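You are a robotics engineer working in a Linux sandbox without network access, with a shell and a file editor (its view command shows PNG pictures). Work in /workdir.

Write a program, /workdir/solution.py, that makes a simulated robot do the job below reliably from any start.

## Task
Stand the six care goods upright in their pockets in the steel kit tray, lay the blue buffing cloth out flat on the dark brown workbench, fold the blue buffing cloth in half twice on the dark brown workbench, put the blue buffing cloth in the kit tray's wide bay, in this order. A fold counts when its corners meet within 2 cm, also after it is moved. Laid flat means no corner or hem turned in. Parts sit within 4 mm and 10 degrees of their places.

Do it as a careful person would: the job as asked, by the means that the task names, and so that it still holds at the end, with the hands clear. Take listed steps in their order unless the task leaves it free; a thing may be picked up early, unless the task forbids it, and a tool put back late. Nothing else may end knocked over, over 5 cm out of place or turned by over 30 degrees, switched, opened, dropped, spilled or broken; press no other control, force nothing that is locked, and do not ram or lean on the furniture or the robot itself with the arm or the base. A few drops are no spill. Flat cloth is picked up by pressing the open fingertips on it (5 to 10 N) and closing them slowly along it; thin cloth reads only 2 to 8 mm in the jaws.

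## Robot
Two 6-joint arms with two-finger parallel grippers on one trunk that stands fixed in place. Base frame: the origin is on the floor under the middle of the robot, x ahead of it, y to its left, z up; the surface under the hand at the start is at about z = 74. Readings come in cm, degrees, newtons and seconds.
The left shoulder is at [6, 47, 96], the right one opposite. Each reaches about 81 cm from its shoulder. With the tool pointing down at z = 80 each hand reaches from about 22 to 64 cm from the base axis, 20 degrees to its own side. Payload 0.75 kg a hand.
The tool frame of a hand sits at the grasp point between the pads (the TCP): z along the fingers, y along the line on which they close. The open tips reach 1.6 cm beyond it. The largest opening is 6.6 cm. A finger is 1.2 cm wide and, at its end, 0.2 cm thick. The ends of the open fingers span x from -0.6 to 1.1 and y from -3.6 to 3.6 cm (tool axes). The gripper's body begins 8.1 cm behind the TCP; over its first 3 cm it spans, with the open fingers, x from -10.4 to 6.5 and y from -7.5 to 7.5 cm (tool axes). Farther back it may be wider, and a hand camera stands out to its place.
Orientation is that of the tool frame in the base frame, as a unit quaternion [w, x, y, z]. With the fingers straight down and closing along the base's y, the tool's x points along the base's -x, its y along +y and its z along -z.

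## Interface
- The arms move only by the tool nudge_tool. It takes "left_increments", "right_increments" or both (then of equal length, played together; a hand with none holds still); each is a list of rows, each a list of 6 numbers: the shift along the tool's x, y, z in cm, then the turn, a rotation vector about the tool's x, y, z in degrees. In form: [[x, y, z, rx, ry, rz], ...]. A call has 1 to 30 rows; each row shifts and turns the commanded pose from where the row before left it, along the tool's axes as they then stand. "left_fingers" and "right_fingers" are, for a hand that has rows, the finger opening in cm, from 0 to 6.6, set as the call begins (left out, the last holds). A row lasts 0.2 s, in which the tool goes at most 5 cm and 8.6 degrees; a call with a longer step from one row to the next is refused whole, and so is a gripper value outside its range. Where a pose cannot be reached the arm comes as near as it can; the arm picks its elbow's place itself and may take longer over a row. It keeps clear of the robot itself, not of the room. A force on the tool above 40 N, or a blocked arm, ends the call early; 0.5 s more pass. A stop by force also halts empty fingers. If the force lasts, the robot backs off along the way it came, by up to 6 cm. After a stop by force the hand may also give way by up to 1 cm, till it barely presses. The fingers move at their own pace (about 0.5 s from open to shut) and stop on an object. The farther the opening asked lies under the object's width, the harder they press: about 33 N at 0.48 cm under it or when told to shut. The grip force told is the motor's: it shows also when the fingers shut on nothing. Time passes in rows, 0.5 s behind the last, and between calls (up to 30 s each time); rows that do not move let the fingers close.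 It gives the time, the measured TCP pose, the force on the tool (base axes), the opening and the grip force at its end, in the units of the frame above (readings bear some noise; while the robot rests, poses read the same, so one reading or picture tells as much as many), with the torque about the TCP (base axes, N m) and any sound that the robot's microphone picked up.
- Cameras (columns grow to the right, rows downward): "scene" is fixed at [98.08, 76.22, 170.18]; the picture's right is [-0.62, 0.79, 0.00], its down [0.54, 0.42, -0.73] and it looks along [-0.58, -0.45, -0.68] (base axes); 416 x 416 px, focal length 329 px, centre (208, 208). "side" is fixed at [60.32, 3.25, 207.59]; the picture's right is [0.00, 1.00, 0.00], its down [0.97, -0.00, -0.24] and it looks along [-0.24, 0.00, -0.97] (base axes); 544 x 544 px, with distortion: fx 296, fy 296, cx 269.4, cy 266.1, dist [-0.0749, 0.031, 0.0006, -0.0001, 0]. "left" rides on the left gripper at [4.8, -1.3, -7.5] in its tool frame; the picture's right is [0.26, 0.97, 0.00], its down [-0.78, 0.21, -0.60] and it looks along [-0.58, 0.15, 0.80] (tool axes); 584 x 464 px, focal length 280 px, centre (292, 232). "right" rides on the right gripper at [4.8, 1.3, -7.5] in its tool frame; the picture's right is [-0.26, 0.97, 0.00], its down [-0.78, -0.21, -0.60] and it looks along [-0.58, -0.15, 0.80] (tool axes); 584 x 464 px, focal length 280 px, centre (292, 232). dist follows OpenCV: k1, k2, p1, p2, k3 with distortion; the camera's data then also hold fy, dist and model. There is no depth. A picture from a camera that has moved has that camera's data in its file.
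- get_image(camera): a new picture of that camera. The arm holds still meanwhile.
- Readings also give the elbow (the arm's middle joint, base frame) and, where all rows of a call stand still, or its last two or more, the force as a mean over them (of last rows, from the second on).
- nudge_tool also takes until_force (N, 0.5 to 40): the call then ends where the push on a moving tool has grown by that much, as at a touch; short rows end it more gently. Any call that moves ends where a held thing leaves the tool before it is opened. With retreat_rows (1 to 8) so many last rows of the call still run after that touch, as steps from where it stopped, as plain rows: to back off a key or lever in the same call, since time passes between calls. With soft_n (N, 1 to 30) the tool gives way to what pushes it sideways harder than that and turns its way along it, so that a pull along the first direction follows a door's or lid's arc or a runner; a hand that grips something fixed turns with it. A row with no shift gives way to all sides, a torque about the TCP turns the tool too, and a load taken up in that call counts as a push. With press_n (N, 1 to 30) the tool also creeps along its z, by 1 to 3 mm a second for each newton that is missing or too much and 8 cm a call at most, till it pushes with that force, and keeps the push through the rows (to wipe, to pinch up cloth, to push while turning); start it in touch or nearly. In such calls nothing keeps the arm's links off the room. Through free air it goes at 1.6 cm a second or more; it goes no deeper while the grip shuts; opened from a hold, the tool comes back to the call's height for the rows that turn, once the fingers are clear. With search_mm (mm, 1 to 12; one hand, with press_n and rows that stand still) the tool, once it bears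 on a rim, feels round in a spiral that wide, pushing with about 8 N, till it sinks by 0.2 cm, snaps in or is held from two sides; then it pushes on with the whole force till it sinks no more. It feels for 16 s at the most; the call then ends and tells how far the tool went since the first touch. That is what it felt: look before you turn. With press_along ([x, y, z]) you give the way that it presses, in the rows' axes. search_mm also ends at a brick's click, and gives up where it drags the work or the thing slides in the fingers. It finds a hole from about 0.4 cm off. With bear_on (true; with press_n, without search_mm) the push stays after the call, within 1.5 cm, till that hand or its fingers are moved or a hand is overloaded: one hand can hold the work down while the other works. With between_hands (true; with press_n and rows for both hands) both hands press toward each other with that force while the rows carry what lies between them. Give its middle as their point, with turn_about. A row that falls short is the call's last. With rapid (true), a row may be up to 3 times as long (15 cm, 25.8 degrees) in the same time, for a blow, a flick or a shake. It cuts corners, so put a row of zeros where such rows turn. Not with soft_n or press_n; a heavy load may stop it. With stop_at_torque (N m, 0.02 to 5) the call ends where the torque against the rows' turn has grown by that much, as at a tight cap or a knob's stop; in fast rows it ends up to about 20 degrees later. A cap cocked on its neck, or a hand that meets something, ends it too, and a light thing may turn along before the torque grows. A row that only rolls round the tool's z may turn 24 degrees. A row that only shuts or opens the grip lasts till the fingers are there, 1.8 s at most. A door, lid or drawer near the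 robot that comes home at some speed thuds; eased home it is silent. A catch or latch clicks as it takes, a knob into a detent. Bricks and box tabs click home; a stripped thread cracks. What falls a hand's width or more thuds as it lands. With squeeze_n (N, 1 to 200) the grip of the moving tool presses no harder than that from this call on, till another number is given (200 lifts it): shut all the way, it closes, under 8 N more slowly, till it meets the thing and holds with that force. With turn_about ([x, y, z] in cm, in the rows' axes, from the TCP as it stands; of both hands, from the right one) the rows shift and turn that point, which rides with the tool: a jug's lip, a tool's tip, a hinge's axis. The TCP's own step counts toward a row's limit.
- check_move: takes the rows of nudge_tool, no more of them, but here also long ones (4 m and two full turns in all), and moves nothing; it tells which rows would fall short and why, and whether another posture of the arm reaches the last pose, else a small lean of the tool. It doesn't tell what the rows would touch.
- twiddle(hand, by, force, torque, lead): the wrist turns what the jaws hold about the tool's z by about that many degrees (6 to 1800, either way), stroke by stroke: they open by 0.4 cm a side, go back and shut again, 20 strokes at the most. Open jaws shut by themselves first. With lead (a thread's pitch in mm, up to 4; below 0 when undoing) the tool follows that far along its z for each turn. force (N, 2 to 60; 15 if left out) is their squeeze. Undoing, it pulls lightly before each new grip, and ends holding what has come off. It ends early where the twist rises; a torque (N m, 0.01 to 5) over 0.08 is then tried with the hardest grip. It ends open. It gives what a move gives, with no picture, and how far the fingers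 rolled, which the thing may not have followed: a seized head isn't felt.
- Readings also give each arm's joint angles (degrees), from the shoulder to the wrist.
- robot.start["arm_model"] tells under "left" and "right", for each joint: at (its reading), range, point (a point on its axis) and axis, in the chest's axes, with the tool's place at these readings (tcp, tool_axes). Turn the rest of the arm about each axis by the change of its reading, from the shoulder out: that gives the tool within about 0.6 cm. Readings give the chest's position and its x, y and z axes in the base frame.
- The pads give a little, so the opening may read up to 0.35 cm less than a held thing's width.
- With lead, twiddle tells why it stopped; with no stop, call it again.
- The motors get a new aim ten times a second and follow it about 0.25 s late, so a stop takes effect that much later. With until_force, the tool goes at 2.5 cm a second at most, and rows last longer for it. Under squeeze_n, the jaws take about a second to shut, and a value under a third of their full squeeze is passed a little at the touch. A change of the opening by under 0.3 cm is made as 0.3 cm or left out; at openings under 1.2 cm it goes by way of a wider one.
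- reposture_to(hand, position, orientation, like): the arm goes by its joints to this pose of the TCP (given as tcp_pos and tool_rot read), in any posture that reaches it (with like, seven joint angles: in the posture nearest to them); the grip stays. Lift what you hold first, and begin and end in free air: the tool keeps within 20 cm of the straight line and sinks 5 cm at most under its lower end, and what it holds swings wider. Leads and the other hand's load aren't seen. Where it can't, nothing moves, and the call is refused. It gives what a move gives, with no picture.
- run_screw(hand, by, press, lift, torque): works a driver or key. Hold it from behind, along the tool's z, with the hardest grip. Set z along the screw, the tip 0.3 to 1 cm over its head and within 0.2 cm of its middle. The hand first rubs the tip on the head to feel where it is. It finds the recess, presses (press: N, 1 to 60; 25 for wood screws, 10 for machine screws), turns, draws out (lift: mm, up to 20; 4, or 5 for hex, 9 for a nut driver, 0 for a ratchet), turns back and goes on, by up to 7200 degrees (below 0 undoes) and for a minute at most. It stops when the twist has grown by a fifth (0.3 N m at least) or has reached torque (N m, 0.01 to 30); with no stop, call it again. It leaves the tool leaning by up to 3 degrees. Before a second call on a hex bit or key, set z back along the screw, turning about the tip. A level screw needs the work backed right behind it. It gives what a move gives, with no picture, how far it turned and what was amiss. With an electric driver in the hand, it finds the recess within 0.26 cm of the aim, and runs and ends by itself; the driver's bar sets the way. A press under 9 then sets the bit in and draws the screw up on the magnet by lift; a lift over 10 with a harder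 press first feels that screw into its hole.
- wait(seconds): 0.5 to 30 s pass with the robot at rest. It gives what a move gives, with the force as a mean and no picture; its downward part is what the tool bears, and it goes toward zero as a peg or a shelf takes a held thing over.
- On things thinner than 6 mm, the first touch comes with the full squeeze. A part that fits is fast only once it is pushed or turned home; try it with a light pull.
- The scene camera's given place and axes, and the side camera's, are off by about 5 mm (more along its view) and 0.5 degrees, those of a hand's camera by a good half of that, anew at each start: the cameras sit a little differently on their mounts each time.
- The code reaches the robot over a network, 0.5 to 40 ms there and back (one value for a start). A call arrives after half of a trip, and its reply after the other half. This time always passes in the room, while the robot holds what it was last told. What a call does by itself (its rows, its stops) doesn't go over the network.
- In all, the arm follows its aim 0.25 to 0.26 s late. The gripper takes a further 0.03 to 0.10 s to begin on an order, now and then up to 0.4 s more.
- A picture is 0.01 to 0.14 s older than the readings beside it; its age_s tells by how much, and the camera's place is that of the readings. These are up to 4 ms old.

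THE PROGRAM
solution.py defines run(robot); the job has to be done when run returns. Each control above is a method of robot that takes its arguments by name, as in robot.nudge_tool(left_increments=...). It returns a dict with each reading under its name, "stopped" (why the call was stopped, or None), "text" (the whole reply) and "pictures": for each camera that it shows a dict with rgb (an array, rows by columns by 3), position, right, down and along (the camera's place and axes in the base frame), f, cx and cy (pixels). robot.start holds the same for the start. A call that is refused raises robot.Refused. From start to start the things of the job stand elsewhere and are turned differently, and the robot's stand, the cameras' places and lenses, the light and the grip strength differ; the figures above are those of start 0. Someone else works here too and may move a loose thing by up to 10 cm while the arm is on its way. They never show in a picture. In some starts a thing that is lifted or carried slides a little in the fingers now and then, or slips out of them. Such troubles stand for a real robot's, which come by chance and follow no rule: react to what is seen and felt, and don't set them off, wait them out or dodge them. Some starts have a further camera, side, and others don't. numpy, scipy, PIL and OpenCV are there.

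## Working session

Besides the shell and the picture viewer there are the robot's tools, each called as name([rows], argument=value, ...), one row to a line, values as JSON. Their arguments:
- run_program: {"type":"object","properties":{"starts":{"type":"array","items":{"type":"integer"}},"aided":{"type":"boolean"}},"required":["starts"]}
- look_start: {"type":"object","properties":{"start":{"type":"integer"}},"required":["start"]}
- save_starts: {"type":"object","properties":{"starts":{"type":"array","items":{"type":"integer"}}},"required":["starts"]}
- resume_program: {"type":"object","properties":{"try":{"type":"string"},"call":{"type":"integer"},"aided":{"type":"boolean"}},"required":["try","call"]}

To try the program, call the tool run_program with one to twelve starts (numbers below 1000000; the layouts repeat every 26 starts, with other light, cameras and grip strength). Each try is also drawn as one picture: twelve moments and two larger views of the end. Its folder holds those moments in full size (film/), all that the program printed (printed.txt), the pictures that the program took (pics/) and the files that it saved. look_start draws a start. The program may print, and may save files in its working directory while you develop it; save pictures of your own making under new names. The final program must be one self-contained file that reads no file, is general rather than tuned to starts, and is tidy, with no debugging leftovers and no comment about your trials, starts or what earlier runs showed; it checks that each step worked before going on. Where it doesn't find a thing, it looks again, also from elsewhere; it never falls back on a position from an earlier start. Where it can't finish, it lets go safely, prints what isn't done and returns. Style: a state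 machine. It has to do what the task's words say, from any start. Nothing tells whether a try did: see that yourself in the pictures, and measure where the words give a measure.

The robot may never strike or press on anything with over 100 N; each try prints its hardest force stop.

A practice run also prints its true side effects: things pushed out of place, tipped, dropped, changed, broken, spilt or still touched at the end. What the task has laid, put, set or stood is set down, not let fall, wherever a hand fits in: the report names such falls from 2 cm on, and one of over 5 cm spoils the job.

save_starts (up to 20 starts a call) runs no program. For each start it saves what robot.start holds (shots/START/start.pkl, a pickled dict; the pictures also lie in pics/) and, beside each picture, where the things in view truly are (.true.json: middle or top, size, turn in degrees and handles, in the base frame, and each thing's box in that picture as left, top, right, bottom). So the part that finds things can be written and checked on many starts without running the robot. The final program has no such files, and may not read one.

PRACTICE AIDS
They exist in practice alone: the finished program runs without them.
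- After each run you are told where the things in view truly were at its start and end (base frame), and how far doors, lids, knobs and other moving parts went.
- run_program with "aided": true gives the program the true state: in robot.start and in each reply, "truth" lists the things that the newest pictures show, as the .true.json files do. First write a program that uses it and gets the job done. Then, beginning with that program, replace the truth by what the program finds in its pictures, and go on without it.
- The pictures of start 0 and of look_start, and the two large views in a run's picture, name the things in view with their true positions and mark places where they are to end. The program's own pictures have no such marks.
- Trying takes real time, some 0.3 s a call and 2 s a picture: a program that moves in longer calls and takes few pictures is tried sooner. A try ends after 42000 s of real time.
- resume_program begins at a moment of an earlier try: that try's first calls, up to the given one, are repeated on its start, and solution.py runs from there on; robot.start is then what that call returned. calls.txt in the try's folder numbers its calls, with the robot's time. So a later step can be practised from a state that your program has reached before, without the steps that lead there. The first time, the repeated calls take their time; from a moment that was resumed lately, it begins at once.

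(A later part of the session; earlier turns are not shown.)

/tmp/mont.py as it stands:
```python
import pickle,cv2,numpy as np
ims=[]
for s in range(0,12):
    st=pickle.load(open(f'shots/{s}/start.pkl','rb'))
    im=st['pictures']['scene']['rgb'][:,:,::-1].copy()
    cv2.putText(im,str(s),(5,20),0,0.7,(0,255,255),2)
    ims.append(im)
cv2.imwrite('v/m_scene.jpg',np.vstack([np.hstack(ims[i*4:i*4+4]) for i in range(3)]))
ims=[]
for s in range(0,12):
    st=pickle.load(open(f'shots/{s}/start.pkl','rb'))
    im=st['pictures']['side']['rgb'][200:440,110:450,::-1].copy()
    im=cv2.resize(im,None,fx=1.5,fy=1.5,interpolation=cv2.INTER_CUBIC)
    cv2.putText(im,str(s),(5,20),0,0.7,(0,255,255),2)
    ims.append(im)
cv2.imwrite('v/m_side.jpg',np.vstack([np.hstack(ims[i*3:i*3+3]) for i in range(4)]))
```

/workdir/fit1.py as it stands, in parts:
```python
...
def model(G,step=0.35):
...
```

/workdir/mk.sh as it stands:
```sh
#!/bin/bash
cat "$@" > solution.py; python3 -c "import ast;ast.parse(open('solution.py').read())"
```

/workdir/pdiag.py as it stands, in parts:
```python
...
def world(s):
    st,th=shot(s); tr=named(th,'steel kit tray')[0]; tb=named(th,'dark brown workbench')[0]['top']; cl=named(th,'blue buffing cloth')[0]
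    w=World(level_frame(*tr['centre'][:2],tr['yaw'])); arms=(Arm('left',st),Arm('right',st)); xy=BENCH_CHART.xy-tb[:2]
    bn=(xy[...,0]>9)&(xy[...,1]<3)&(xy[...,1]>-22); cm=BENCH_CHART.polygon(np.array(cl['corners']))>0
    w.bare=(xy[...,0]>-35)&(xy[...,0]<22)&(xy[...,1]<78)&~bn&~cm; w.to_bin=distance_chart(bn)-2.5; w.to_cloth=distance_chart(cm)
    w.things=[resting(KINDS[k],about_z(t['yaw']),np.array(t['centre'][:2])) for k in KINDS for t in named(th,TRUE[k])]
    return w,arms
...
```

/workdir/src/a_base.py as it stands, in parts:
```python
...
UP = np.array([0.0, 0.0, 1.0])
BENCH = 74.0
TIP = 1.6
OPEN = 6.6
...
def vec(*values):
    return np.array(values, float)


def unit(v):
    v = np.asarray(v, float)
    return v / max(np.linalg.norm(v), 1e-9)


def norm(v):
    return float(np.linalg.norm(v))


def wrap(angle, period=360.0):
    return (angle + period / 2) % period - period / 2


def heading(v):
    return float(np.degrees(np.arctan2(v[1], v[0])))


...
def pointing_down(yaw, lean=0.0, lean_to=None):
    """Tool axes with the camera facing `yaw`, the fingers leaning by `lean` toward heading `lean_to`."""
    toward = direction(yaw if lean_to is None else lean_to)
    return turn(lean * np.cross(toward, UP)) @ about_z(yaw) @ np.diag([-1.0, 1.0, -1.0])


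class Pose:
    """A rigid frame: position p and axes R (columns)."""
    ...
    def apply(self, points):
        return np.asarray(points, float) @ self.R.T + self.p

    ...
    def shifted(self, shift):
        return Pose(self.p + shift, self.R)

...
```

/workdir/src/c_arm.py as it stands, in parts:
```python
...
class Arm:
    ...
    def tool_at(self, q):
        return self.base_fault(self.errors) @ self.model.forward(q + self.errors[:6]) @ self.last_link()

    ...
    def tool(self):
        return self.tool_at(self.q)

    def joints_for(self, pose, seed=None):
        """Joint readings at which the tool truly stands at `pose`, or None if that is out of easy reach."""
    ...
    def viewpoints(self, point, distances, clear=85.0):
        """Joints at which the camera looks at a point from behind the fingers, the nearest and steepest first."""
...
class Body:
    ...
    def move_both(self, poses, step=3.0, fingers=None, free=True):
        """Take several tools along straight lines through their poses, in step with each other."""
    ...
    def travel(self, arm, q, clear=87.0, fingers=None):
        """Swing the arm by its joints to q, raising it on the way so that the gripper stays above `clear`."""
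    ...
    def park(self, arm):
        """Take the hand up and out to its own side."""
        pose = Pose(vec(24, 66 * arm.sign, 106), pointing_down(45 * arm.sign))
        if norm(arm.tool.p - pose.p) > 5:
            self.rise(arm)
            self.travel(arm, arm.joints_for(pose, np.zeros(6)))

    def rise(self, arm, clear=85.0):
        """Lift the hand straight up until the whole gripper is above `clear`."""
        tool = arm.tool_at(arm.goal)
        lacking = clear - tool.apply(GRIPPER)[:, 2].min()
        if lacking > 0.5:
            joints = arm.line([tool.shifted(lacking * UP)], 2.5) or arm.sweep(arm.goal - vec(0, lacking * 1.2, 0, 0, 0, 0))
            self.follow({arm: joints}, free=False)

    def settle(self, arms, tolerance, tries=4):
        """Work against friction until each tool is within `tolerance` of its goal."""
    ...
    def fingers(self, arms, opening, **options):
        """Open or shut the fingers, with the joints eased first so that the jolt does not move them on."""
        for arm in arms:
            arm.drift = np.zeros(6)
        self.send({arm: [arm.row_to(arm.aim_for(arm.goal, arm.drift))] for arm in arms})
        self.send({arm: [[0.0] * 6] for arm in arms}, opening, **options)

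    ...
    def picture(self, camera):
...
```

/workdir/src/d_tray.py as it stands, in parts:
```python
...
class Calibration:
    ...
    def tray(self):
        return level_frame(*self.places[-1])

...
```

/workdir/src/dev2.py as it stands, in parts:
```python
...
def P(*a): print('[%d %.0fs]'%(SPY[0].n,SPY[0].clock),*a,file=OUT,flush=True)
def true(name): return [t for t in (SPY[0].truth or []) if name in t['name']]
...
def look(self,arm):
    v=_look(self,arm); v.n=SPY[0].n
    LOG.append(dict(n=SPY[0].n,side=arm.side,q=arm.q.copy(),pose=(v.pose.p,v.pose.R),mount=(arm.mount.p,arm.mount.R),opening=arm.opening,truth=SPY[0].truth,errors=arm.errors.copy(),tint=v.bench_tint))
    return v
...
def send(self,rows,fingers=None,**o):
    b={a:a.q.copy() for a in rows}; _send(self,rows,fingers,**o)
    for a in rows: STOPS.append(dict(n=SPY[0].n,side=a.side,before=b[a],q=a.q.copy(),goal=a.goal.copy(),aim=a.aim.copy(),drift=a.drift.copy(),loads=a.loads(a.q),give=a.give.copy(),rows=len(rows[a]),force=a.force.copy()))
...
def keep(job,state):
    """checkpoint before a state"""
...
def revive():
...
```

```bash
cd /workdir; for d in runs/014_*; do echo "== $d $(ls $d | grep ck_)"; grep -E 'TROUBLE|DONE|STOPPED|Trace|real' $d/out.txt | cut -c1-150; done; for s in 2 13; do grep -E 'PLAN|UPRIGHT|TROUBLE' runs/014_start$s/out.txt | cut -c1-140; done
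```

```text
== runs/014_start1 ck_277.pkl
[277 352s] DONE [0, 1, 2, 4, 3, 5]
[278 355s] real 428.8367283344269
== runs/014_start10 ck_283.pkl
[78 131s] TROUBLE grip the block is not under the hand
[283 381s] DONE [2, 0, 1, 4, 3, 5]
[284 384s] real 454.9826340675354
== runs/014_start12 ck_300.pkl
[300 382s] DONE [0, 1, 2, 4, 3, 5]
[301 384s] real 481.71994805336
== runs/014_start13 ck_436.pkl
[156 231s] TROUBLE seat the bar does not go into its pocket
[220 307s] TROUBLE seat the bar does not go into its pocket
[354 458s] TROUBLE approach the brush is not where it was seen
[370 493s] TROUBLE approach the brush is not where it was seen
[436 592s] DONE [1, 2, 3, 4, 5, 0]
[437 595s] real 723.4012596607208
== runs/014_start14 ck_301.pkl
[201 282s] STOPPED nudge_tool stopped in row 7 (right hand): the held thing left the tool; the commanded pose is now the measured one
[202 282s] TROUBLE carry stopped in row 7 (right hand): the held thing left the tool; the commanded pose is now the measured one
[231 329s] STOPPED nudge_tool stopped in row 7 (right hand): the held thing left the tool; the commanded pose is now the measured one
[232 330s] TROUBLE carry stopped in row 7 (right hand): the held thing left the tool; the commanded pose is now the measured one
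[301 425s] DONE [0, 1, 3, 4, 5, 2]
[302 429s] real 501.1623170375824
== runs/014_start2 ck_411.pkl
[103 160s] TROUBLE seat the tray is not where it was seen
[115 174s] TROUBLE approach the bar is not where it was seen
[132 200s] TROUBLE grip the bar is not under the hand
[411 538s] DONE [4, 0, 1, 2, 3, 5]
[412 542s] real 639.1797430515289
== runs/014_start24 ck_327.pkl
[327 442s] DONE [0, 1, 2, 3, 4, 5]
[328 446s] real 526.6337196826935
== runs/014_start4 ck_284.pkl
[284 369s] DONE [0, 1, 2, 3, 4, 5]
[285 372s] real 443.16235518455505
== runs/014_start5 ck_309.pkl
[309 408s] DONE [0, 1, 2, 3, 4, 5]
[310 410s] real 501.7539703845978
== runs/014_start6 ck_275.pkl
[275 375s] DONE [0, 1, 2, 4, 3, 5]
[276 378s] real 455.92602157592773
== runs/014_start8 ck_298.pkl
[75 135s] TROUBLE grip the block is not under the hand
[298 383s] DONE [2, 0, 1, 3, 4, 5]
[299 385s] real 457.3163502216339
== runs/014_start9 ck_256.pkl
[256 333s] DONE [0, 1, 2, 3, 4, 5]
[257 336s] real 410.12251353263855
[40 91s] PLAN bar left lean 0 askew 0 width 2.2 pocket 4 [60.92 28.51 77.1 ] -> [47.3  23.74 74.4 ] cost 0.1
[61 116s]   UPRIGHT [-0.02  0.12 -0.05  0.92  0.1  -0.13] [-3.9  1.8 -0.2]
[71 124s] PLAN bar left lean 20 askew 0 width 2.2 pocket 3 [66.96 25.6  77.1 ] -> [51.09 23.8  74.4 ] cost 2.3
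[90 146s]   UPRIGHT [-0.04  3.67 -1.5  46.35 -0.31 -0.11] [ 2.4 -1.4 -2.2]
[98 156s]   UPRIGHT [-0.11  0.55 -0.37  1.46 -0.14 -0.09] [-2.7  2.   2.4]
[103 160s] TROUBLE seat the tray is not where it was seen
[113 172s] PLAN bar left lean 0 askew 0 width 2.2 pocket 3 [31.84  3.25 77.1 ] -> [50.23 23.73 74.4 ] cost 0.5
[115 174s] TROUBLE approach the bar is not where it was seen
[127 188s] PLAN bar left lean 44 askew 0 width 2.2 pocket None [28.04  6.02 75.1 ] -> [36.  5. 74.] cost 9.2
[132 200s] TROUBLE grip the bar is not under the hand
[145 218s] PLAN bar left lean 40 askew 0 width 2.2 pocket None [35.38  5.52 75.1 ] -> [28.  1. 74.] cost 13.8
[168 255s] PLAN bar left lean 0 askew 0 width 2.2 pocket 3 [28.26  0.87 77.1 ] -> [48.35 23.71 74.4 ] cost 0.4
[187 278s]   UPRIGHT [ 0.31  0.02  0.07 -0.01 -4.3   0.32] [ 2.7 -2.  -1.6]
[197 288s] PLAN block left lean 30 askew 0 width 5.0 pocket None [60.68  8.31 76.31] -> [58. 37. 74.] cost 3.2
[216 310s] PLAN block left lean 0 askew 0 width 5.0 pocket 1 [58.56 36.99 76.3 ] -> [46.52 19.33 74.4 ] cost 6.3
[235 330s]   UPRIGHT [ 0.09  0.2  -0.05  3.48 -0.17  0.06] [ 1.4 -1.2 -0.6]
[245 342s] PLAN jar left lean 35 askew 0 width 4.9 pocket None [75.27 37.2  76.  ] -> [58. 37. 74.] cost 3.3
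[266 364s] PLAN jar left lean 0 askew 0 width 4.9 pocket 2 [58.17 37.02 76.  ] -> [46.55 28.84 74.4 ] cost 6.0
[285 382s]   UPRIGHT [-0.09  0.16  0.06  0.2  -0.6   0.26] [-1.9  0.1 -0.5]
[295 393s] PLAN bottle left lean 48 askew 0 width 3.2 pocket None [71.46 13.43 78.4 ] -> [58. 37. 74.] cost 5.5
[315 416s] PLAN bottle left lean 0 askew 0 width 3.2 pocket 5 [58.59 37.06 78.4 ] -> [46.76 34.2  74.4 ] cost 0.5
[334 437s]   UPRIGHT [ 0.01 -0.1   0.1   0.39  0.11  0.25] [ 3.3 -0.3 -1.2]
[343 445s] PLAN brush right lean 30 askew 0 width 1.6 pocket None [58.59 -4.72 76.5 ] -> [28.  1. 74.] cost 3.8
[363 474s] PLAN brush left lean 0 askew 0 width 1.6 pocket 0 [28.17  1.1  76.5 ] -> [46.74 14.86 74.4 ] cost 7.3
[385 508s]   UPRIGHT [-0.48 -0.29 -1.17  0.55  8.09  1.  ] [ 1.6 -1.6  5.3]
[393 518s]   UPRIGHT [ 0.08 -0.34 -0.89 -1.22  0.41 -0.18] [ 1.1 -1.6  5.8]
[401 529s]   UPRIGHT [ 0.14 -0.02 -0.14 -0.45 -0.71  0.3 ] [-3.   2.3  0.3]
[40 89s] PLAN jar left lean 10 askew 0 width 4.9 pocket 2 [46.85 -0.37 76.  ] -> [28.96 38.18 74.4 ] cost 4.4
[60 117s]   UPRIGHT [-0.14  0.11 -0.01  1.3   0.26  0.29] [ 1.1 -0.2 -1.2]
[70 126s] PLAN bar left lean 0 askew 0 width 2.2 pocket 4 [45.5  11.28 77.1 ] -> [34.37 36.2  74.4 ] cost 0.4
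[90 150s]   UPRIGHT [-0.03  0.19 -0.24  3.59 -0.17 -0.33] [ 0.9 -0.3 -2.2]
[100 160s] PLAN bar left lean 20 askew 0 width 2.2 pocket 3 [55.66  8.33 77.1 ] -> [34.47 40.05 74.4 ] cost 2.2
[123 188s]   UPRIGHT [-0.    0.15 -0.8   5.14 -0.02 -0.2 ] [ 0.7  0.2 -2.4]
[131 199s]   UPRIGHT [  0.15   0.16  -0.45 -13.19  -0.79   0.11] [ 2.2  0.2 -1.5]
[139 210s]   UPRIGHT [-0.1  -0.04 -0.82  0.67 -0.34  0.05] [ 1.2 -0.5 -1.3]
[147 220s]   UPRIGHT [-0.02 -0.01 -0.86  4.13 -0.05  0.52] [ 2.  -1.2 -0.7]
[155 229s]   UPRIGHT [ 0.11  0.24 -0.77  3.86 -0.51  0.38] [ 1.9  1.1 -0.8]
[156 231s] TROUBLE seat the bar does not go into its pocket
[166 243s] PLAN bar left lean 0 askew 0 width 2.2 pocket 3 [56.1  37.09 77.1 ] -> [34.83 39.81 74.4 ] cost 0.5
[187 265s]   UPRIGHT [  0.07  -0.48  -1.8  -12.14  -0.81   0.09] [ 2.4 -0.6 -2. ]
[195 276s]   UPRIGHT [  0.03  -0.47  -1.7  -13.16  -0.6   -0.01] [ 1.8  0.  -2.1]
[203 286s]   UPRIGHT [ -0.07  -0.32  -1.48 -10.42  -0.83  -0.14] [-2.3  0.  -0.7]
[211 297s]   UPRIGHT [ 0.06 -0.23 -0.89  1.12  0.34  0.06] [ 1.9 -1.4 -1.5]
[219 306s]   UPRIGHT [ 0.03 -0.27 -1.46 -3.65 -0.24  0.34] [ 2.1  0.3 -1.6]
[220 307s] TROUBLE seat the bar does not go into its pocket
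[231 320s] PLAN bar left lean 0 askew 0 width 2.2 pocket 3 [56.1  36.94 77.1 ] -> [35.31 40.22 74.4 ] cost 0.5
[250 341s]   UPRIGHT [ 0.01  0.25 -0.23  4.34  0.33  0.45] [ 2.2 -1.6 -2.5]
[260 351s] PLAN bottle left lean 0 askew 0 width 3.2 pocket 5 [55.51 26.17 78.4 ] -> [24.71 38.96 74.4 ] cost 0.3
[281 377s]   UPRIGHT [-0.14 -0.22  0.12  0.49 -0.02  0.45] [ 0.5  0.4 -2.7]
[290 385s] PLAN block left lean 30 askew 0 width 5.0 pocket None [67.87 17.5  76.3 ] -> [58. 35. 74.] cost 2.7
[312 409s] PLAN block left lean 0 askew 0 width 5.0 pocket 1 [58.21 35.3  76.3 ] -> [40.11 38.27 74.4 ] cost 6.1
[333 430s]   UPRIGHT [-0.23  0.03 -0.97  0.24  0.81  0.85] [-5.6  0.8 18.6]
[341 439s]   UPRIGHT [-0.06 -0.03  0.05  0.99 -0.35  0.3 ] [ 1.7 -0.2 -1.1]
[351 449s] PLAN brush right lean 0 askew 0 width 1.6 pocket None [51.35 -8.54 76.5 ] -> [36.  5. 74.] cost 0.6
[354 458s] TROUBLE approach the brush is not where it was seen
[367 479s] PLAN brush right lean 15 askew 0 width 1.6 pocket None [51.71 -9.11 76.5 ] -> [38.  5. 74.] cost 1.6
[370 493s] TROUBLE approach the brush is not where it was seen
[381 512s] PLAN brush right lean 15 askew 0 width 1.6 pocket None [51.47 -8.56 76.5 ] -> [38.  5. 74.] cost 1.6
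[404 546s] PLAN brush left lean 0 askew 0 width 1.6 pocket 0 [38.02  5.09 76.5 ] -> [44.37 37.83 74.4 ] cost 6.9
[426 581s]   UPRIGHT [ 0.31  0.44  0.22  0.98 -3.13 -0.56] [ 3.1 -1.7 -0.9]
```

```bash
cd /workdir
cat > exp/cx.py <<'E'
# cloth experiment helpers (truth guided)
FINGERTIP = vec(0.35, 0, TIP)
def tip_pose(point, R): return Pose(point - R @ FINGERTIP, R)
def tip(arm): return arm.tool.apply(FINGERTIP)
def gtip(arm): return arm.tool_at(arm.goal).apply(FINGERTIP)
def holding(arm, point, yaw, least=0):
    out = heading(point - arm.shoulder)
    for lean in np.arange(least, 80, 1.0):
        pose = tip_pose(point, pointing_down(yaw, lean, out))
        reach = pose.apply(arm.model.wrist) - arm.shoulder
        if norm(reach) < 54: break
    return pose
class X:
    def __init__(s,job):
        s.job=job; s.b=job.body; s.L,s.R=job.left,job.right; s.yaw={}
        s.b.picture('side'); t=true('steel kit tray')[0]
        s.T=Pose(job.world.tray.p-vec(*t['centre'][:2],0),np.eye(3)); P('gauge',s.T.p)
    def cloth(s,tag='',cams=('side',)):
        for c in cams: s.b.picture(c)
        t=true('blue')[0]; c=s.T.apply(np.array(t['own_corners']))
        P(tag,'open',t['lies_open'],'top',t['top_z'],c.round(1).tolist(),'sides',[round(norm(c[i]-c[i-1]),1) for i in (1,2,3,0)],'diag',round(norm(c[0]-c[2]),1),round(norm(c[1]-c[3]),1))
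        s.t=t; return c
    def pinch_pose(s,arm,point,closing,free=0):
        best=None
        for d in sorted(range(-free,free+1,10),key=abs):
            for side in (90,-90):
                yaw=closing+d+side; out=heading(point-arm.shoulder)
                for lean in range(0,50,4):
                    lean*=np.sign(np.cos(np.radians(yaw-out)))
                    pose=tip_pose(point,pointing_down(yaw,lean)); q=arm.joints_for(pose,np.zeros(6))
                    if q is not None and q[2]>28 and q[1]<67 and arm.joints_for(pose.shifted(8*UP),q) is not None:
                        cost=abs(lean)+abs(d)/2+abs(wrap(yaw-out))/10
                        if best is None or cost<best[0]: best=(cost,pose,q,yaw,lean)
                        break
        P('  pinch pose',arm.side,point,'yaw',round(best[3]),'lean',best[4]); s.yaw[arm]=best[3]
        return best[1:3]
    def pinch(s,what,opening=3.5,depth=1.0,squeeze=60,look=True):
        """what: {arm:(point,closing,free)}"""
        b=s.b; poses={}
        for arm,(point,closing,free) in what.items():
            pose,q=s.pinch_pose(arm,vec(*point[:2],BENCH),closing,free); poses[arm]=pose
            b.rise(arm,80); b.travel(arm,arm.joints_for(pose.shifted(8*UP),q),81,opening)
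        b.move_both({a:[p.shifted(1.5*UP)] for a,p in poses.items()},2.0)
        b.settle(list(poses),0.3)
        b.move_both({a:[p.shifted(-depth*UP)] for a,p in poses.items()},0.5,free=False)
        for a in poses:
            P('  pressed',a.side,tip(a),a.force)
            if look: b.look(a)
        b.send({a:[[0.0]*6] for a in poses},0.0,squeeze_n=squeeze)
        for a in poses: P('  shut',a.side,tip(a),a.force,a.opening,a.grip)
        b.move_both({a:[p.shifted(2.5*UP)] for a,p in poses.items()},0.8,free=False)
        for a in poses:
            P('  lifted',a.side,tip(a),a.force,a.opening,a.grip)
            if look: b.look(a)
    def go(s,paths,step=3.0,yaws=None,least=0,free=False):
        """paths: {arm:[tip points]}"""
        poses={}
        n=None
        for arm,pts in paths.items():
            pts=[gtip(arm)]+[np.array(p,float) for p in pts]; y0=s.yaw[arm]; y1=(yaws or {}).get(arm,y0); y1=y0+wrap(y1-y0)
            fine=[a+(b-a)*t for a,b in zip(pts,pts[1:]) for t in ((0.34,0.67,1) if len(pts)<5 else (1,))]
            poses[arm]=[holding(arm,p,y0+(y1-y0)*(i+1)/len(fine),least) for i,p in enumerate(fine)]; s.yaw[arm]=y1
        s.b.move_both(poses,step,free=free)
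        P('  at',*[(a.side,tip(a).round(1).tolist(),(tip(a)-gtip(a)).round(1).tolist(),a.force.tolist(),a.opening,a.grip) for a in paths])
    def drop(s,arms,opening=3.0,up=8):
        s.b.fingers(arms,opening)
        s.b.move_both({a:[a.tool_at(a.goal).shifted(up*UP)] for a in arms},2.0,free=False)
    def overview(s,arm,point,d=(34,38,42,46)):
        s.b.rise(arm); s.b.travel(arm,next(arm.viewpoints(vec(*point[:2],BENCH),d)),fingers=OPEN); return s.b.look(arm)
def main(robot):
    job,state=revive(); experiment(job)
E
cat > exp/c1.py <<'E'
def experiment(job):
    x=X(job); L,R=x.L,x.R
    c=x.cloth('start'); m=x.T.apply(x.t['centre'])
    inside=lambda i,d=1.6: c[i]+d*unit((m-c[i])*vec(1,1,0))
    x.pinch({L:(inside(3),heading(m-c[3])+90,40),R:(inside(1),heading(m-c[1])+90,40)})
    x.cloth('pinched')
    x.go({L:[gtip(L)+12*UP,(42,10,102)],R:[gtip(R)+12*UP,(42,-20,102)]},yaws={L:-90,R:90}); x.cloth('up',('side','scene'))
    for w in (36,40,43,45,47):
        x.go({L:[(42,-5+w/2,102)],R:[(42,-5-w/2,102)]}); x.cloth('w%d'%w)
    x.b.picture('scene'); x.b.look(L); x.b.look(R)
    w=44
    x.go({L:[(52,-5+w/2,101)],R:[(52,-5-w/2,101)]})
    path=[(52,97),(48,92),(43,86),(38,81),(33,77.5),(28,75.5)]
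    x.go({L:[(a,-5+w/2,z) for a,z in path],R:[(a,-5-w/2,z) for a,z in path]},2.0); x.cloth('laid',('side','scene'))
    keep(job,'laid'); P('yaw',x.yaw[L],x.yaw[R])
    x.drop([L,R]); x.b.park(L); x.overview(R,(40,-5)); x.cloth('released')
    keep(job,'released')
E
./mk.sh src/[a-h]_*.py src/dev2.py exp/cx.py exp/c1.py
```

```text
(no output)
```

resume_program(try="014_start1", call=277, aided=true)

```text
start 1: the program ran to its end; ended at 401 s after 45 calls; force stops 0; side effects: none; picture: runs/015_start1/film.png
truly, at the start (base frame, cm): steel kit tray middle [37.1, 32.0, 75.4], turned -91.0 degrees; polish bottle middle [59.5, 35.2, 78.4], turned -171.0 degrees; wax jar middle [62.9, 8.6, 76.0], turned -174.0 degrees; buffing bar middle [72.6, 32.4, 77.1], turned -46.0 degrees; buffing bar middle [60.2, 19.6, 77.1], turned 83.0 degrees; scouring block middle [75.7, 38.5, 76.3], turned 22.0 degrees; hand brush middle [60.2, 27.6, 76.5], turned -128.0 degrees; blue buffing cloth middle [47.2, -7.3, 76.7], its own corners [[48.4, -13.6, 74.2], [57.3, -13.3, 74.1], [50.3, -12.5, 79.3], [38.9, 1.7, 74.1]], 17% lying open; dark brown workbench top [60.0, -30.5, 74.0], turned -90.0 degrees; kit tray's wide bay top [37.0, 28.5, 74.4], turned -91.0 degrees
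truly, at the end (base frame, cm): steel kit tray middle [37.2, 31.9, 75.4], turned -92.0 degrees; polish bottle middle [28.0, 41.8, 78.8], turned -169.0 degrees; wax jar middle [33.4, 41.6, 76.4], turned -125.0 degrees; buffing bar middle [38.8, 43.3, 77.5], turned -92.0 degrees; buffing bar middle [38.7, 39.5, 77.5], turned 89.0 degrees; scouring block middle [42.9, 41.4, 76.7], turned 88.0 degrees; hand brush middle [47.3, 41.2, 76.9], turned -92.0 degrees; blue buffing cloth middle [32.7, 1.5, 74.8], its own corners [[45.7, -10.5, 74.1], [21.7, -15.5, 74.1], [47.6, 8.7, 74.1], [33.4, 17.4, 74.1]], 49% lying open; dark brown workbench top [60.0, -30.5, 74.0], turned -90.0 degrees; kit tray's wide bay top [37.1, 28.4, 74.4], turned -92.0 degrees
```

```bash
cd /workdir; cat runs/015_start1/out.txt | cut -c1-260; ls runs/015_start1 runs/015_start1/pics | grep -v json | tr '\n' ' '; cat mont.py; head -3 runs/015_start1/calls.txt; tail -2 runs/015_start1/calls.txt
```

```text
[277 352s] REVIVED /workdir/runs/014_start1/ck_277.pkl 0.06 finish
[278 352s] gauge [-0.36 -0.27  0.  ]
[279 352s] start open 0.17 top 81.9 [[48.0, -13.9, 74.2], [56.9, -13.6, 74.1], [49.9, -12.8, 79.3], [38.5, 1.4, 74.1]] sides [8.9, 8.8, 18.9, 18.0] diag 5.6 23.7
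[279 352s]   pinch pose left [39.62  0.26 74.  ] yaw -47 lean 0.0
[280 355s]   pinch pose right [ 55.56 -12.75  74.  ] yaw 339 lean 16.0
[286 366s]   pressed left [39.97 -0.11 74.3 ] [-2.8  4.9  9.4]
[287 366s]   pressed right [ 56.26 -12.4   74.35] [-4.2 -3.5  7.9]
[289 372s]   shut left [40.23 -0.33 74.44] [-2.2  3.2 11.7] 0.22 33.2
[289 372s]   shut right [ 56.33 -12.22  74.4 ] [-1.2  0.   8.4] 0.59 5.0
[290 373s]   lifted left [39.69  0.43 76.39] [ 0.5 -1.1 -1.1] 0.22 33.0
[291 373s]   lifted right [ 55.29 -12.79  75.87] [ 0.1 -0.3 -1.4] 0.17 33.0
[293 373s] pinched open 0.17 top 81.2 [[47.9, -14.0, 74.2], [56.3, -13.0, 76.7], [49.7, -12.6, 79.7], [38.6, 1.6, 74.1]] sides [8.8, 7.3, 18.9, 18.2] diag 6.0 23.1
[294 378s]   at ('left', [41.9, 10.0, 102.0], [-0.1, -0.0, -0.0], [-1.1, -0.2, -0.9], 0.21, 32.7) ('right', [42.1, -20.1, 101.7], [0.1, -0.1, -0.3], [3.3, 2.2, -0.4], 0.15, 33.0)
[296 378s] up open 0.2 top 103.7 [[44.3, -10.4, 77.6], [42.4, -19.1, 102.5], [44.6, 8.0, 82.2], [42.3, 8.8, 96.7]] sides [26.4, 33.9, 14.7, 27.2] diag 19.0 28.5
[297 379s]   at ('left', [42.0, 12.8, 101.8], [0.0, -0.2, -0.2], [0.1, -2.0, -0.3], 0.21, 33.4) ('right', [42.0, -22.9, 101.8], [0.0, 0.1, -0.2], [2.6, 2.1, 0.9], 0.15, 32.9)
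[298 379s] w36 open 0.17 top 103.5 [[42.7, -11.4, 78.7], [42.4, -21.9, 102.6], [44.0, 6.9, 82.1], [42.2, 11.4, 96.4]] sides [26.1, 35.4, 15.1, 28.9] diag 18.7 33.9
[299 380s]   at ('left', [41.7, 14.8, 101.9], [-0.3, -0.2, -0.1], [1.8, -2.9, 0.8], 0.21, 33.7) ('right', [42.1, -24.8, 101.8], [0.1, 0.2, -0.2], [3.2, 2.2, 0.7], 0.15, 33.0)
[300 380s] w40 open 0.17 top 103.5 [[40.3, -10.6, 80.4], [42.4, -23.8, 102.6], [43.6, 6.2, 83.4], [41.4, 13.9, 96.6]] sides [25.9, 35.6, 15.4, 29.4] diag 17.4 38.2
[301 381s]   at ('left', [41.6, 16.0, 102.1], [-0.4, -0.5, 0.1], [-2.4, -0.8, -1.3], 0.21, 32.9) ('right', [42.0, -26.0, 101.9], [-0.0, 0.5, -0.1], [3.2, 3.9, 0.6], 0.15, 32.9)
[302 381s] w43 open 0.17 top 103.9 [[39.5, -10.0, 82.2], [42.3, -24.9, 102.6], [42.3, 5.5, 84.8], [41.7, 15.6, 96.7]] sides [25.4, 35.2, 15.6, 29.5] diag 16.0 40.9
[303 382s]   at ('left', [41.3, 16.5, 102.0], [-0.7, -1.0, 0.0], [-3.1, -1.1, -1.1], 0.21, 32.9) ('right', [41.7, -26.6, 101.8], [-0.3, 0.9, -0.2], [2.3, 5.2, 1.1], 0.15, 33.0)
[304 382s] w45 open 0.16 top 103.9 [[39.4, -9.8, 83.0], [42.1, -25.6, 102.6], [42.4, 5.1, 85.5], [41.2, 16.4, 96.7]] sides [25.3, 35.1, 16.0, 29.6] diag 15.4 42.4
[305 384s]   at ('left', [41.1, 17.0, 101.8], [-0.9, -1.5, -0.2], [2.8, -8.5, -0.1], 0.21, 33.3) ('right', [41.5, -27.1, 102.0], [-0.5, 1.4, -0.0], [3.2, 7.7, 1.3], 0.15, 32.5)
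[306 384s] w47 open 0.16 top 103.9 [[40.4, -9.9, 83.5], [41.9, -26.1, 102.7], [42.2, 4.8, 86.0], [41.1, 16.8, 96.4]] sides [25.2, 35.1, 15.9, 29.7] diag 15.0 43.4
[310 385s]   at ('left', [51.4, 16.2, 101.0], [-0.6, -0.8, -0.0], [0.5, -2.5, 0.7], 0.21, 33.3) ('right', [51.6, -26.2, 100.9], [-0.4, 0.8, -0.1], [-0.4, 2.9, 0.4], 0.15, 33.2)
[311 390s]   at ('left', [27.8, 16.6, 75.7], [-0.2, -0.4, 0.2], [0.7, -4.8, -2.1], 0.21, 32.7) ('right', [28.1, -26.7, 75.6], [0.1, 0.3, 0.1], [1.2, 2.9, -0.5], 0.15, 32.7)
[313 390s] laid open 0.47 top 77.7 [[45.5, -10.1, 74.1], [28.3, -25.6, 76.4], [45.0, 4.9, 74.1], [32.6, 15.7, 74.1]] sides [23.3, 34.8, 16.4, 28.8] diag 15.0 41.6
[313 390s] yaw -90.0 450.0
[322 401s] released open 0.49 top 78.0 [[45.3, -10.8, 74.1], [21.3, -15.8, 74.1], [47.2, 8.4, 74.1], [33.0, 17.1, 74.1]] sides [24.5, 35.4, 16.7, 30.5] diag 19.3 34.9
[322 401s] real 449.51909279823303
runs/015_start1: calls.txt ck_313.pkl ck_322.pkl film film.png log.pkl out.txt pics printed.txt solution.py  runs/015_start1/pics: 313_left.png 314_side.png 315_side.png 324_left.png 325_right.png 328_left.png 329_right.png 330_side.png 332_side.png 333_scene.png 335_side.png 337_side.png 339_side.png 341_side.png 343_side.png 344_scene.png 345_left.png 346_right.png 349_side.png 350_scene.png 358_right.png 359_side.png import sys,cv2,numpy as np,os
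# mont.py out cols scale files...
out,cols,sc=sys.argv[1],int(sys.argv[2]),float(sys.argv[3])
fs=sys.argv[4:]
ims=[cv2.imread(f) for f in fs]
H=max(i.shape[0] for i in ims);W=max(i.shape[1] for i in ims)
t=[]
for f,i in zip(fs,ims):
    c=np.zeros((H,W,3),np.uint8);c[:i.shape[0],:i.shape[1]]=i
    c=cv2.resize(c,None,fx=sc,fy=sc,interpolation=cv2.INTER_AREA if sc<1 else cv2.INTER_CUBIC)
    cv2.putText(c,os.path.basename(f)[:-4],(4,14),0,0.45,(0,255,255),1);t.append(c)
while len(t)%cols:t.append(t[0]*0)
cv2.imwrite(out,np.vstack([np.hstack(t[i:i+cols]) for i in range(0,len(t),cols)]),[cv2.IMWRITE_JPEG_QUALITY,92])
1 0.8 s reposture_to
2 1.5 s reposture_to
3 5.2 s nudge_tool
321 401.2 s get_image
322 401.2 s get_image
```

```bash
cd /workdir/runs/015_start1/pics && python3 ../../../mont.py ../../../v/a.jpg 3 0.8 324_left.png 325_right.png 328_left.png 329_right.png 344_scene.png 345_left.png 346_right.png 350_scene.png 358_right.png
```

```text
(no output)
```

View /workdir/v/a.jpg

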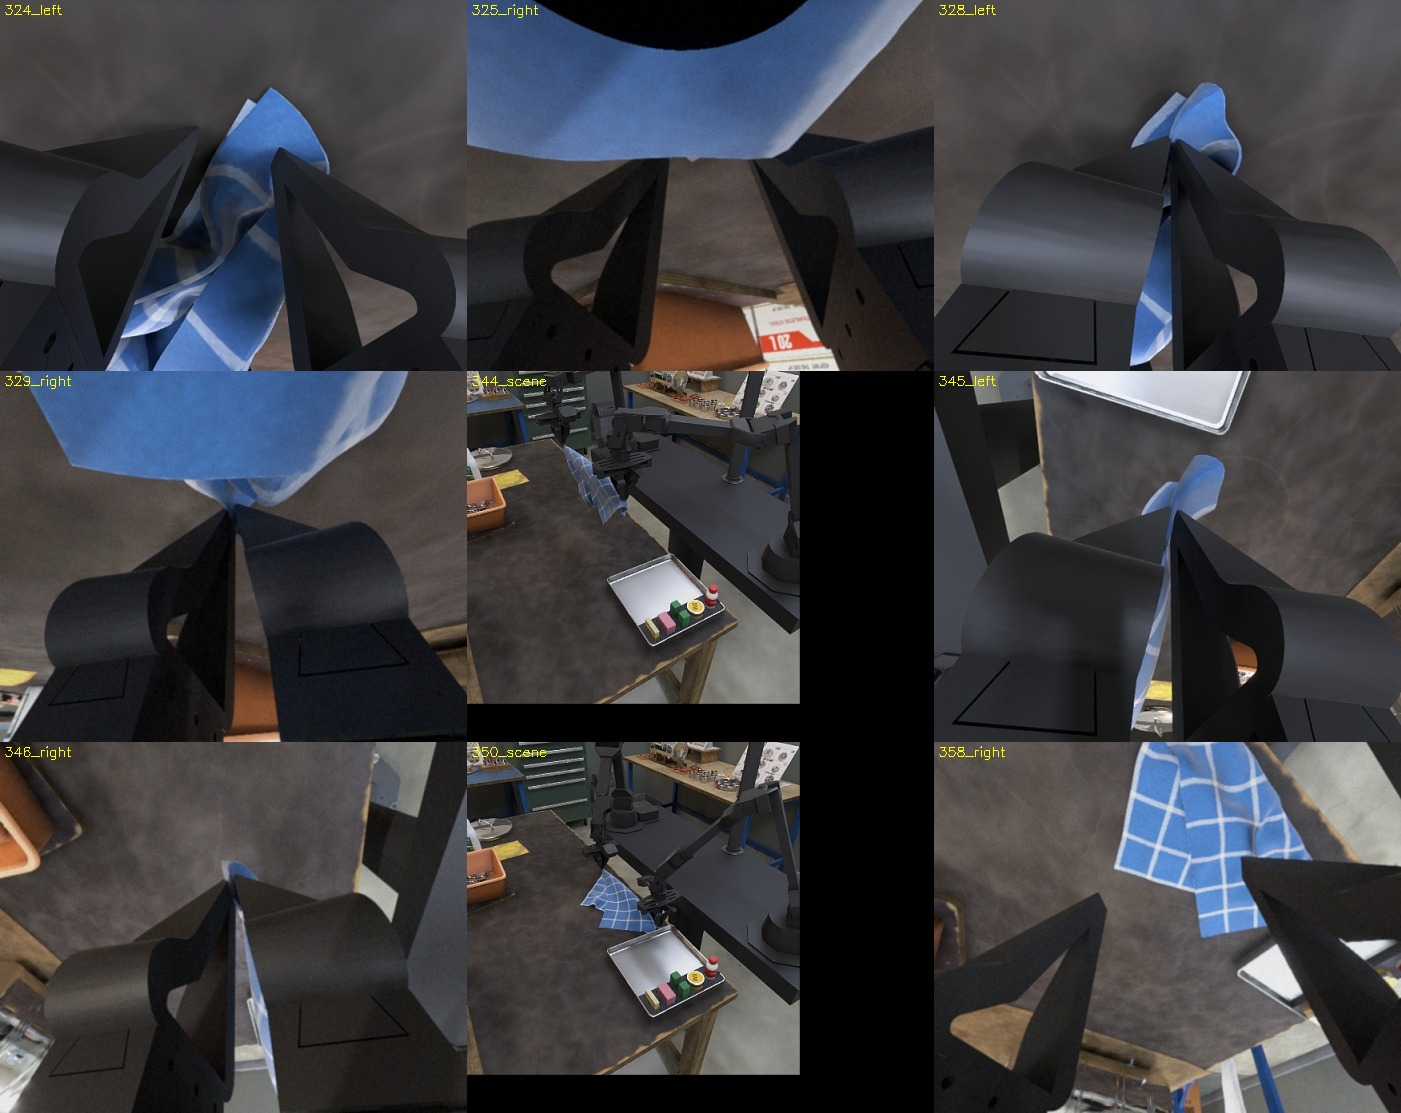

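```bash
cd /workdir && ls runs/015_start1/film; sed -n '311,322p' runs/015_start1/calls.txt; python3 - <<'E'
import cv2,numpy as np
ims=[]
for f in ['335_side','349_side','359_side']:
    im=cv2.imread(f'runs/015_start1/pics/{f}.png'); ims.append(cv2.resize(im[200:380,170:350],None,fx=2.6,fy=2.6,interpolation=cv2.INTER_CUBIC))
cv2.imwrite('v/a.jpg',np.hstack(ims))
E
```

```text
00_0s.png
01_23s.png
02_45s.png
03_81s.png
04_111s.png
05_132s.png
06_167s.png
07_198s.png
08_246s.png
09_306s.png
10_361s.png
11_401s.png
311 390.2 s nudge_tool
312 390.2 s get_image
313 390.2 s get_image
314 391.0 s nudge_tool
315 391.9 s nudge_tool
316 393.2 s nudge_tool
317 393.9 s nudge_tool
318 398.5 s nudge_tool
319 399.2 s nudge_tool
320 401.2 s nudge_tool
321 401.2 s get_image
322 401.2 s get_image
```

View /workdir/v/a.jpg

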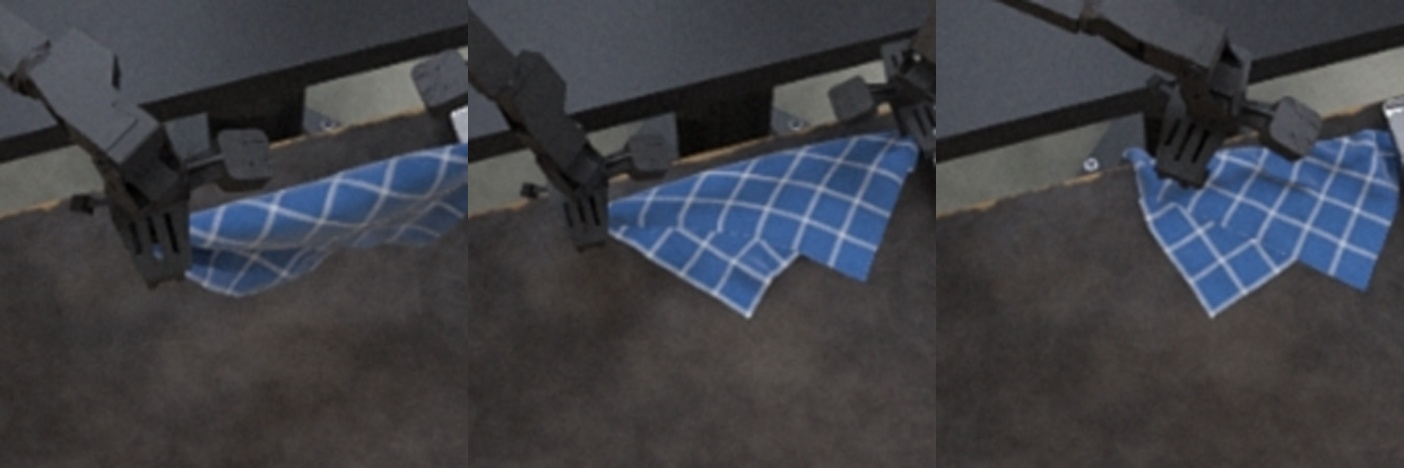

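```bash
cd /workdir && python3 -c "import mujoco" 2>&1 | tail -1; cat >> exp/cx.py <<'E'
def drag_lay(x,yc,w,far,near,h,step=2.0,extra=4):
    L,R=x.L,x.R; sg=np.sign(near-far)
    x.go({L:[(far,yc+w/2,74+h+2)],R:[(far,yc-w/2,74+h+2)]})
    path=[(far,74+h-2)]+[(far+(near-far)*t,75.3+(h-3.3)*(1-t)**1.35) for t in np.linspace(0,1,8)[1:]]
    x.go({L:[(a,yc+w/2,z) for a,z in path],R:[(a,yc-w/2,z) for a,z in path]},step)
def watch_drop(x,arms,opening=3.0):
    x.b.fingers(arms,opening)
    for up in (0,2,3,4):
        if up: x.b.move_both({a:[a.tool_at(a.goal).shifted(up*UP)] for a in arms},1.5,free=False)
        for a in arms: x.b.look(a)
        x.cloth('drop+%d'%up)
def first(x):
    L,R=x.L,x.R
    c=x.cloth('start'); m=x.T.apply(x.t['centre'])
    inside=lambda i,d=1.6: c[i]+d*unit((m-c[i])*vec(1,1,0))
    x.pinch({L:(inside(3),heading(m-c[3])+90,40),R:(inside(1),heading(m-c[1])+90,40)},look=False)
    x.go({L:[gtip(L)+12*UP,(42,10,102)],R:[gtip(R)+12*UP,(42,-20,102)]},yaws={L:-90,R:90})
E
cat > exp/c1.py <<'E'
def experiment(job):
    x=X(job); L,R=x.L,x.R
    first(x)
    drag_lay(x,-7,42,56,32,22); x.cloth('laid')
    watch_drop(x,[L,R])
    x.b.park(L); x.overview(R,(40,-5)); c=x.cloth('released'); m=x.T.apply(x.t['centre'])
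    inside=lambda i,d=2.0: c[i]+d*unit((m-c[i])*vec(1,1,0))
    x.pinch({L:(inside(2),heading(m-c[2])+90,60),R:(inside(1),heading(m-c[1])+90,40)})
    x.go({L:[gtip(L)+12*UP,(42,7,104)],R:[gtip(R)+12*UP,(42,-21,104)]},yaws={L:-90,R:90}); x.cloth('up',('side','scene'))
    for w in (31,33,35):
        x.go({L:[(42,-7+w/2,104)],R:[(42,-7-w/2,104)]}); x.cloth('w%d'%w)
    x.b.picture('scene')
    drag_lay(x,-7,33,60,30,26); x.cloth('laid')
    watch_drop(x,[L,R],4.5)
    x.b.park(L); x.overview(R,(43,-7),(42,46,50)); x.b.park(R); c=x.cloth('released')
E
./mk.sh src/[a-h]_*.py src/dev2.py exp/cx.py exp/c1.py
```

```text
(no output)
```

resume_program(try="014_start1", call=277, aided=true)

```text
start 1: the program ran to its end; ended at 441 s after 86 calls; force stops 0; side effects: none; picture: runs/016_start1/film.png
truly, at the start (base frame, cm): steel kit tray middle [37.1, 32.0, 75.4], turned -91.0 degrees; polish bottle middle [59.5, 35.2, 78.4], turned -171.0 degrees; wax jar middle [62.9, 8.6, 76.0], turned -174.0 degrees; buffing bar middle [72.6, 32.4, 77.1], turned -46.0 degrees; buffing bar middle [60.2, 19.6, 77.1], turned 83.0 degrees; scouring block middle [75.7, 38.5, 76.3], turned 22.0 degrees; hand brush middle [60.2, 27.6, 76.5], turned -128.0 degrees; blue buffing cloth middle [47.2, -7.3, 76.7], its own corners [[48.4, -13.6, 74.2], [57.3, -13.3, 74.1], [50.3, -12.5, 79.3], [38.9, 1.7, 74.1]], 17% lying open; dark brown workbench top [60.0, -30.5, 74.0], turned -90.0 degrees; kit tray's wide bay top [37.0, 28.5, 74.4], turned -91.0 degrees
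truly, at the end (base frame, cm): steel kit tray middle [37.2, 31.9, 75.4], turned -92.0 degrees; polish bottle middle [28.0, 41.8, 78.8], turned -169.0 degrees; wax jar middle [33.4, 41.6, 76.4], turned -125.0 degrees; buffing bar middle [38.8, 43.3, 77.5], turned -92.0 degrees; buffing bar middle [38.7, 39.5, 77.5], turned 89.0 degrees; scouring block middle [42.9, 41.4, 76.7], turned 88.0 degrees; hand brush middle [47.3, 41.2, 76.9], turned -92.0 degrees; blue buffing cloth middle [43.5, -6.4, 74.3], its own corners [[58.7, -25.5, 74.1], [29.3, -26.2, 74.1], [28.9, 12.3, 75.5], [52.2, 12.5, 74.1]], 91% lying open; dark brown workbench top [60.0, -30.5, 74.0], turned -90.0 degrees; kit tray's wide bay top [37.1, 28.4, 74.4], turned -92.0 degrees
```

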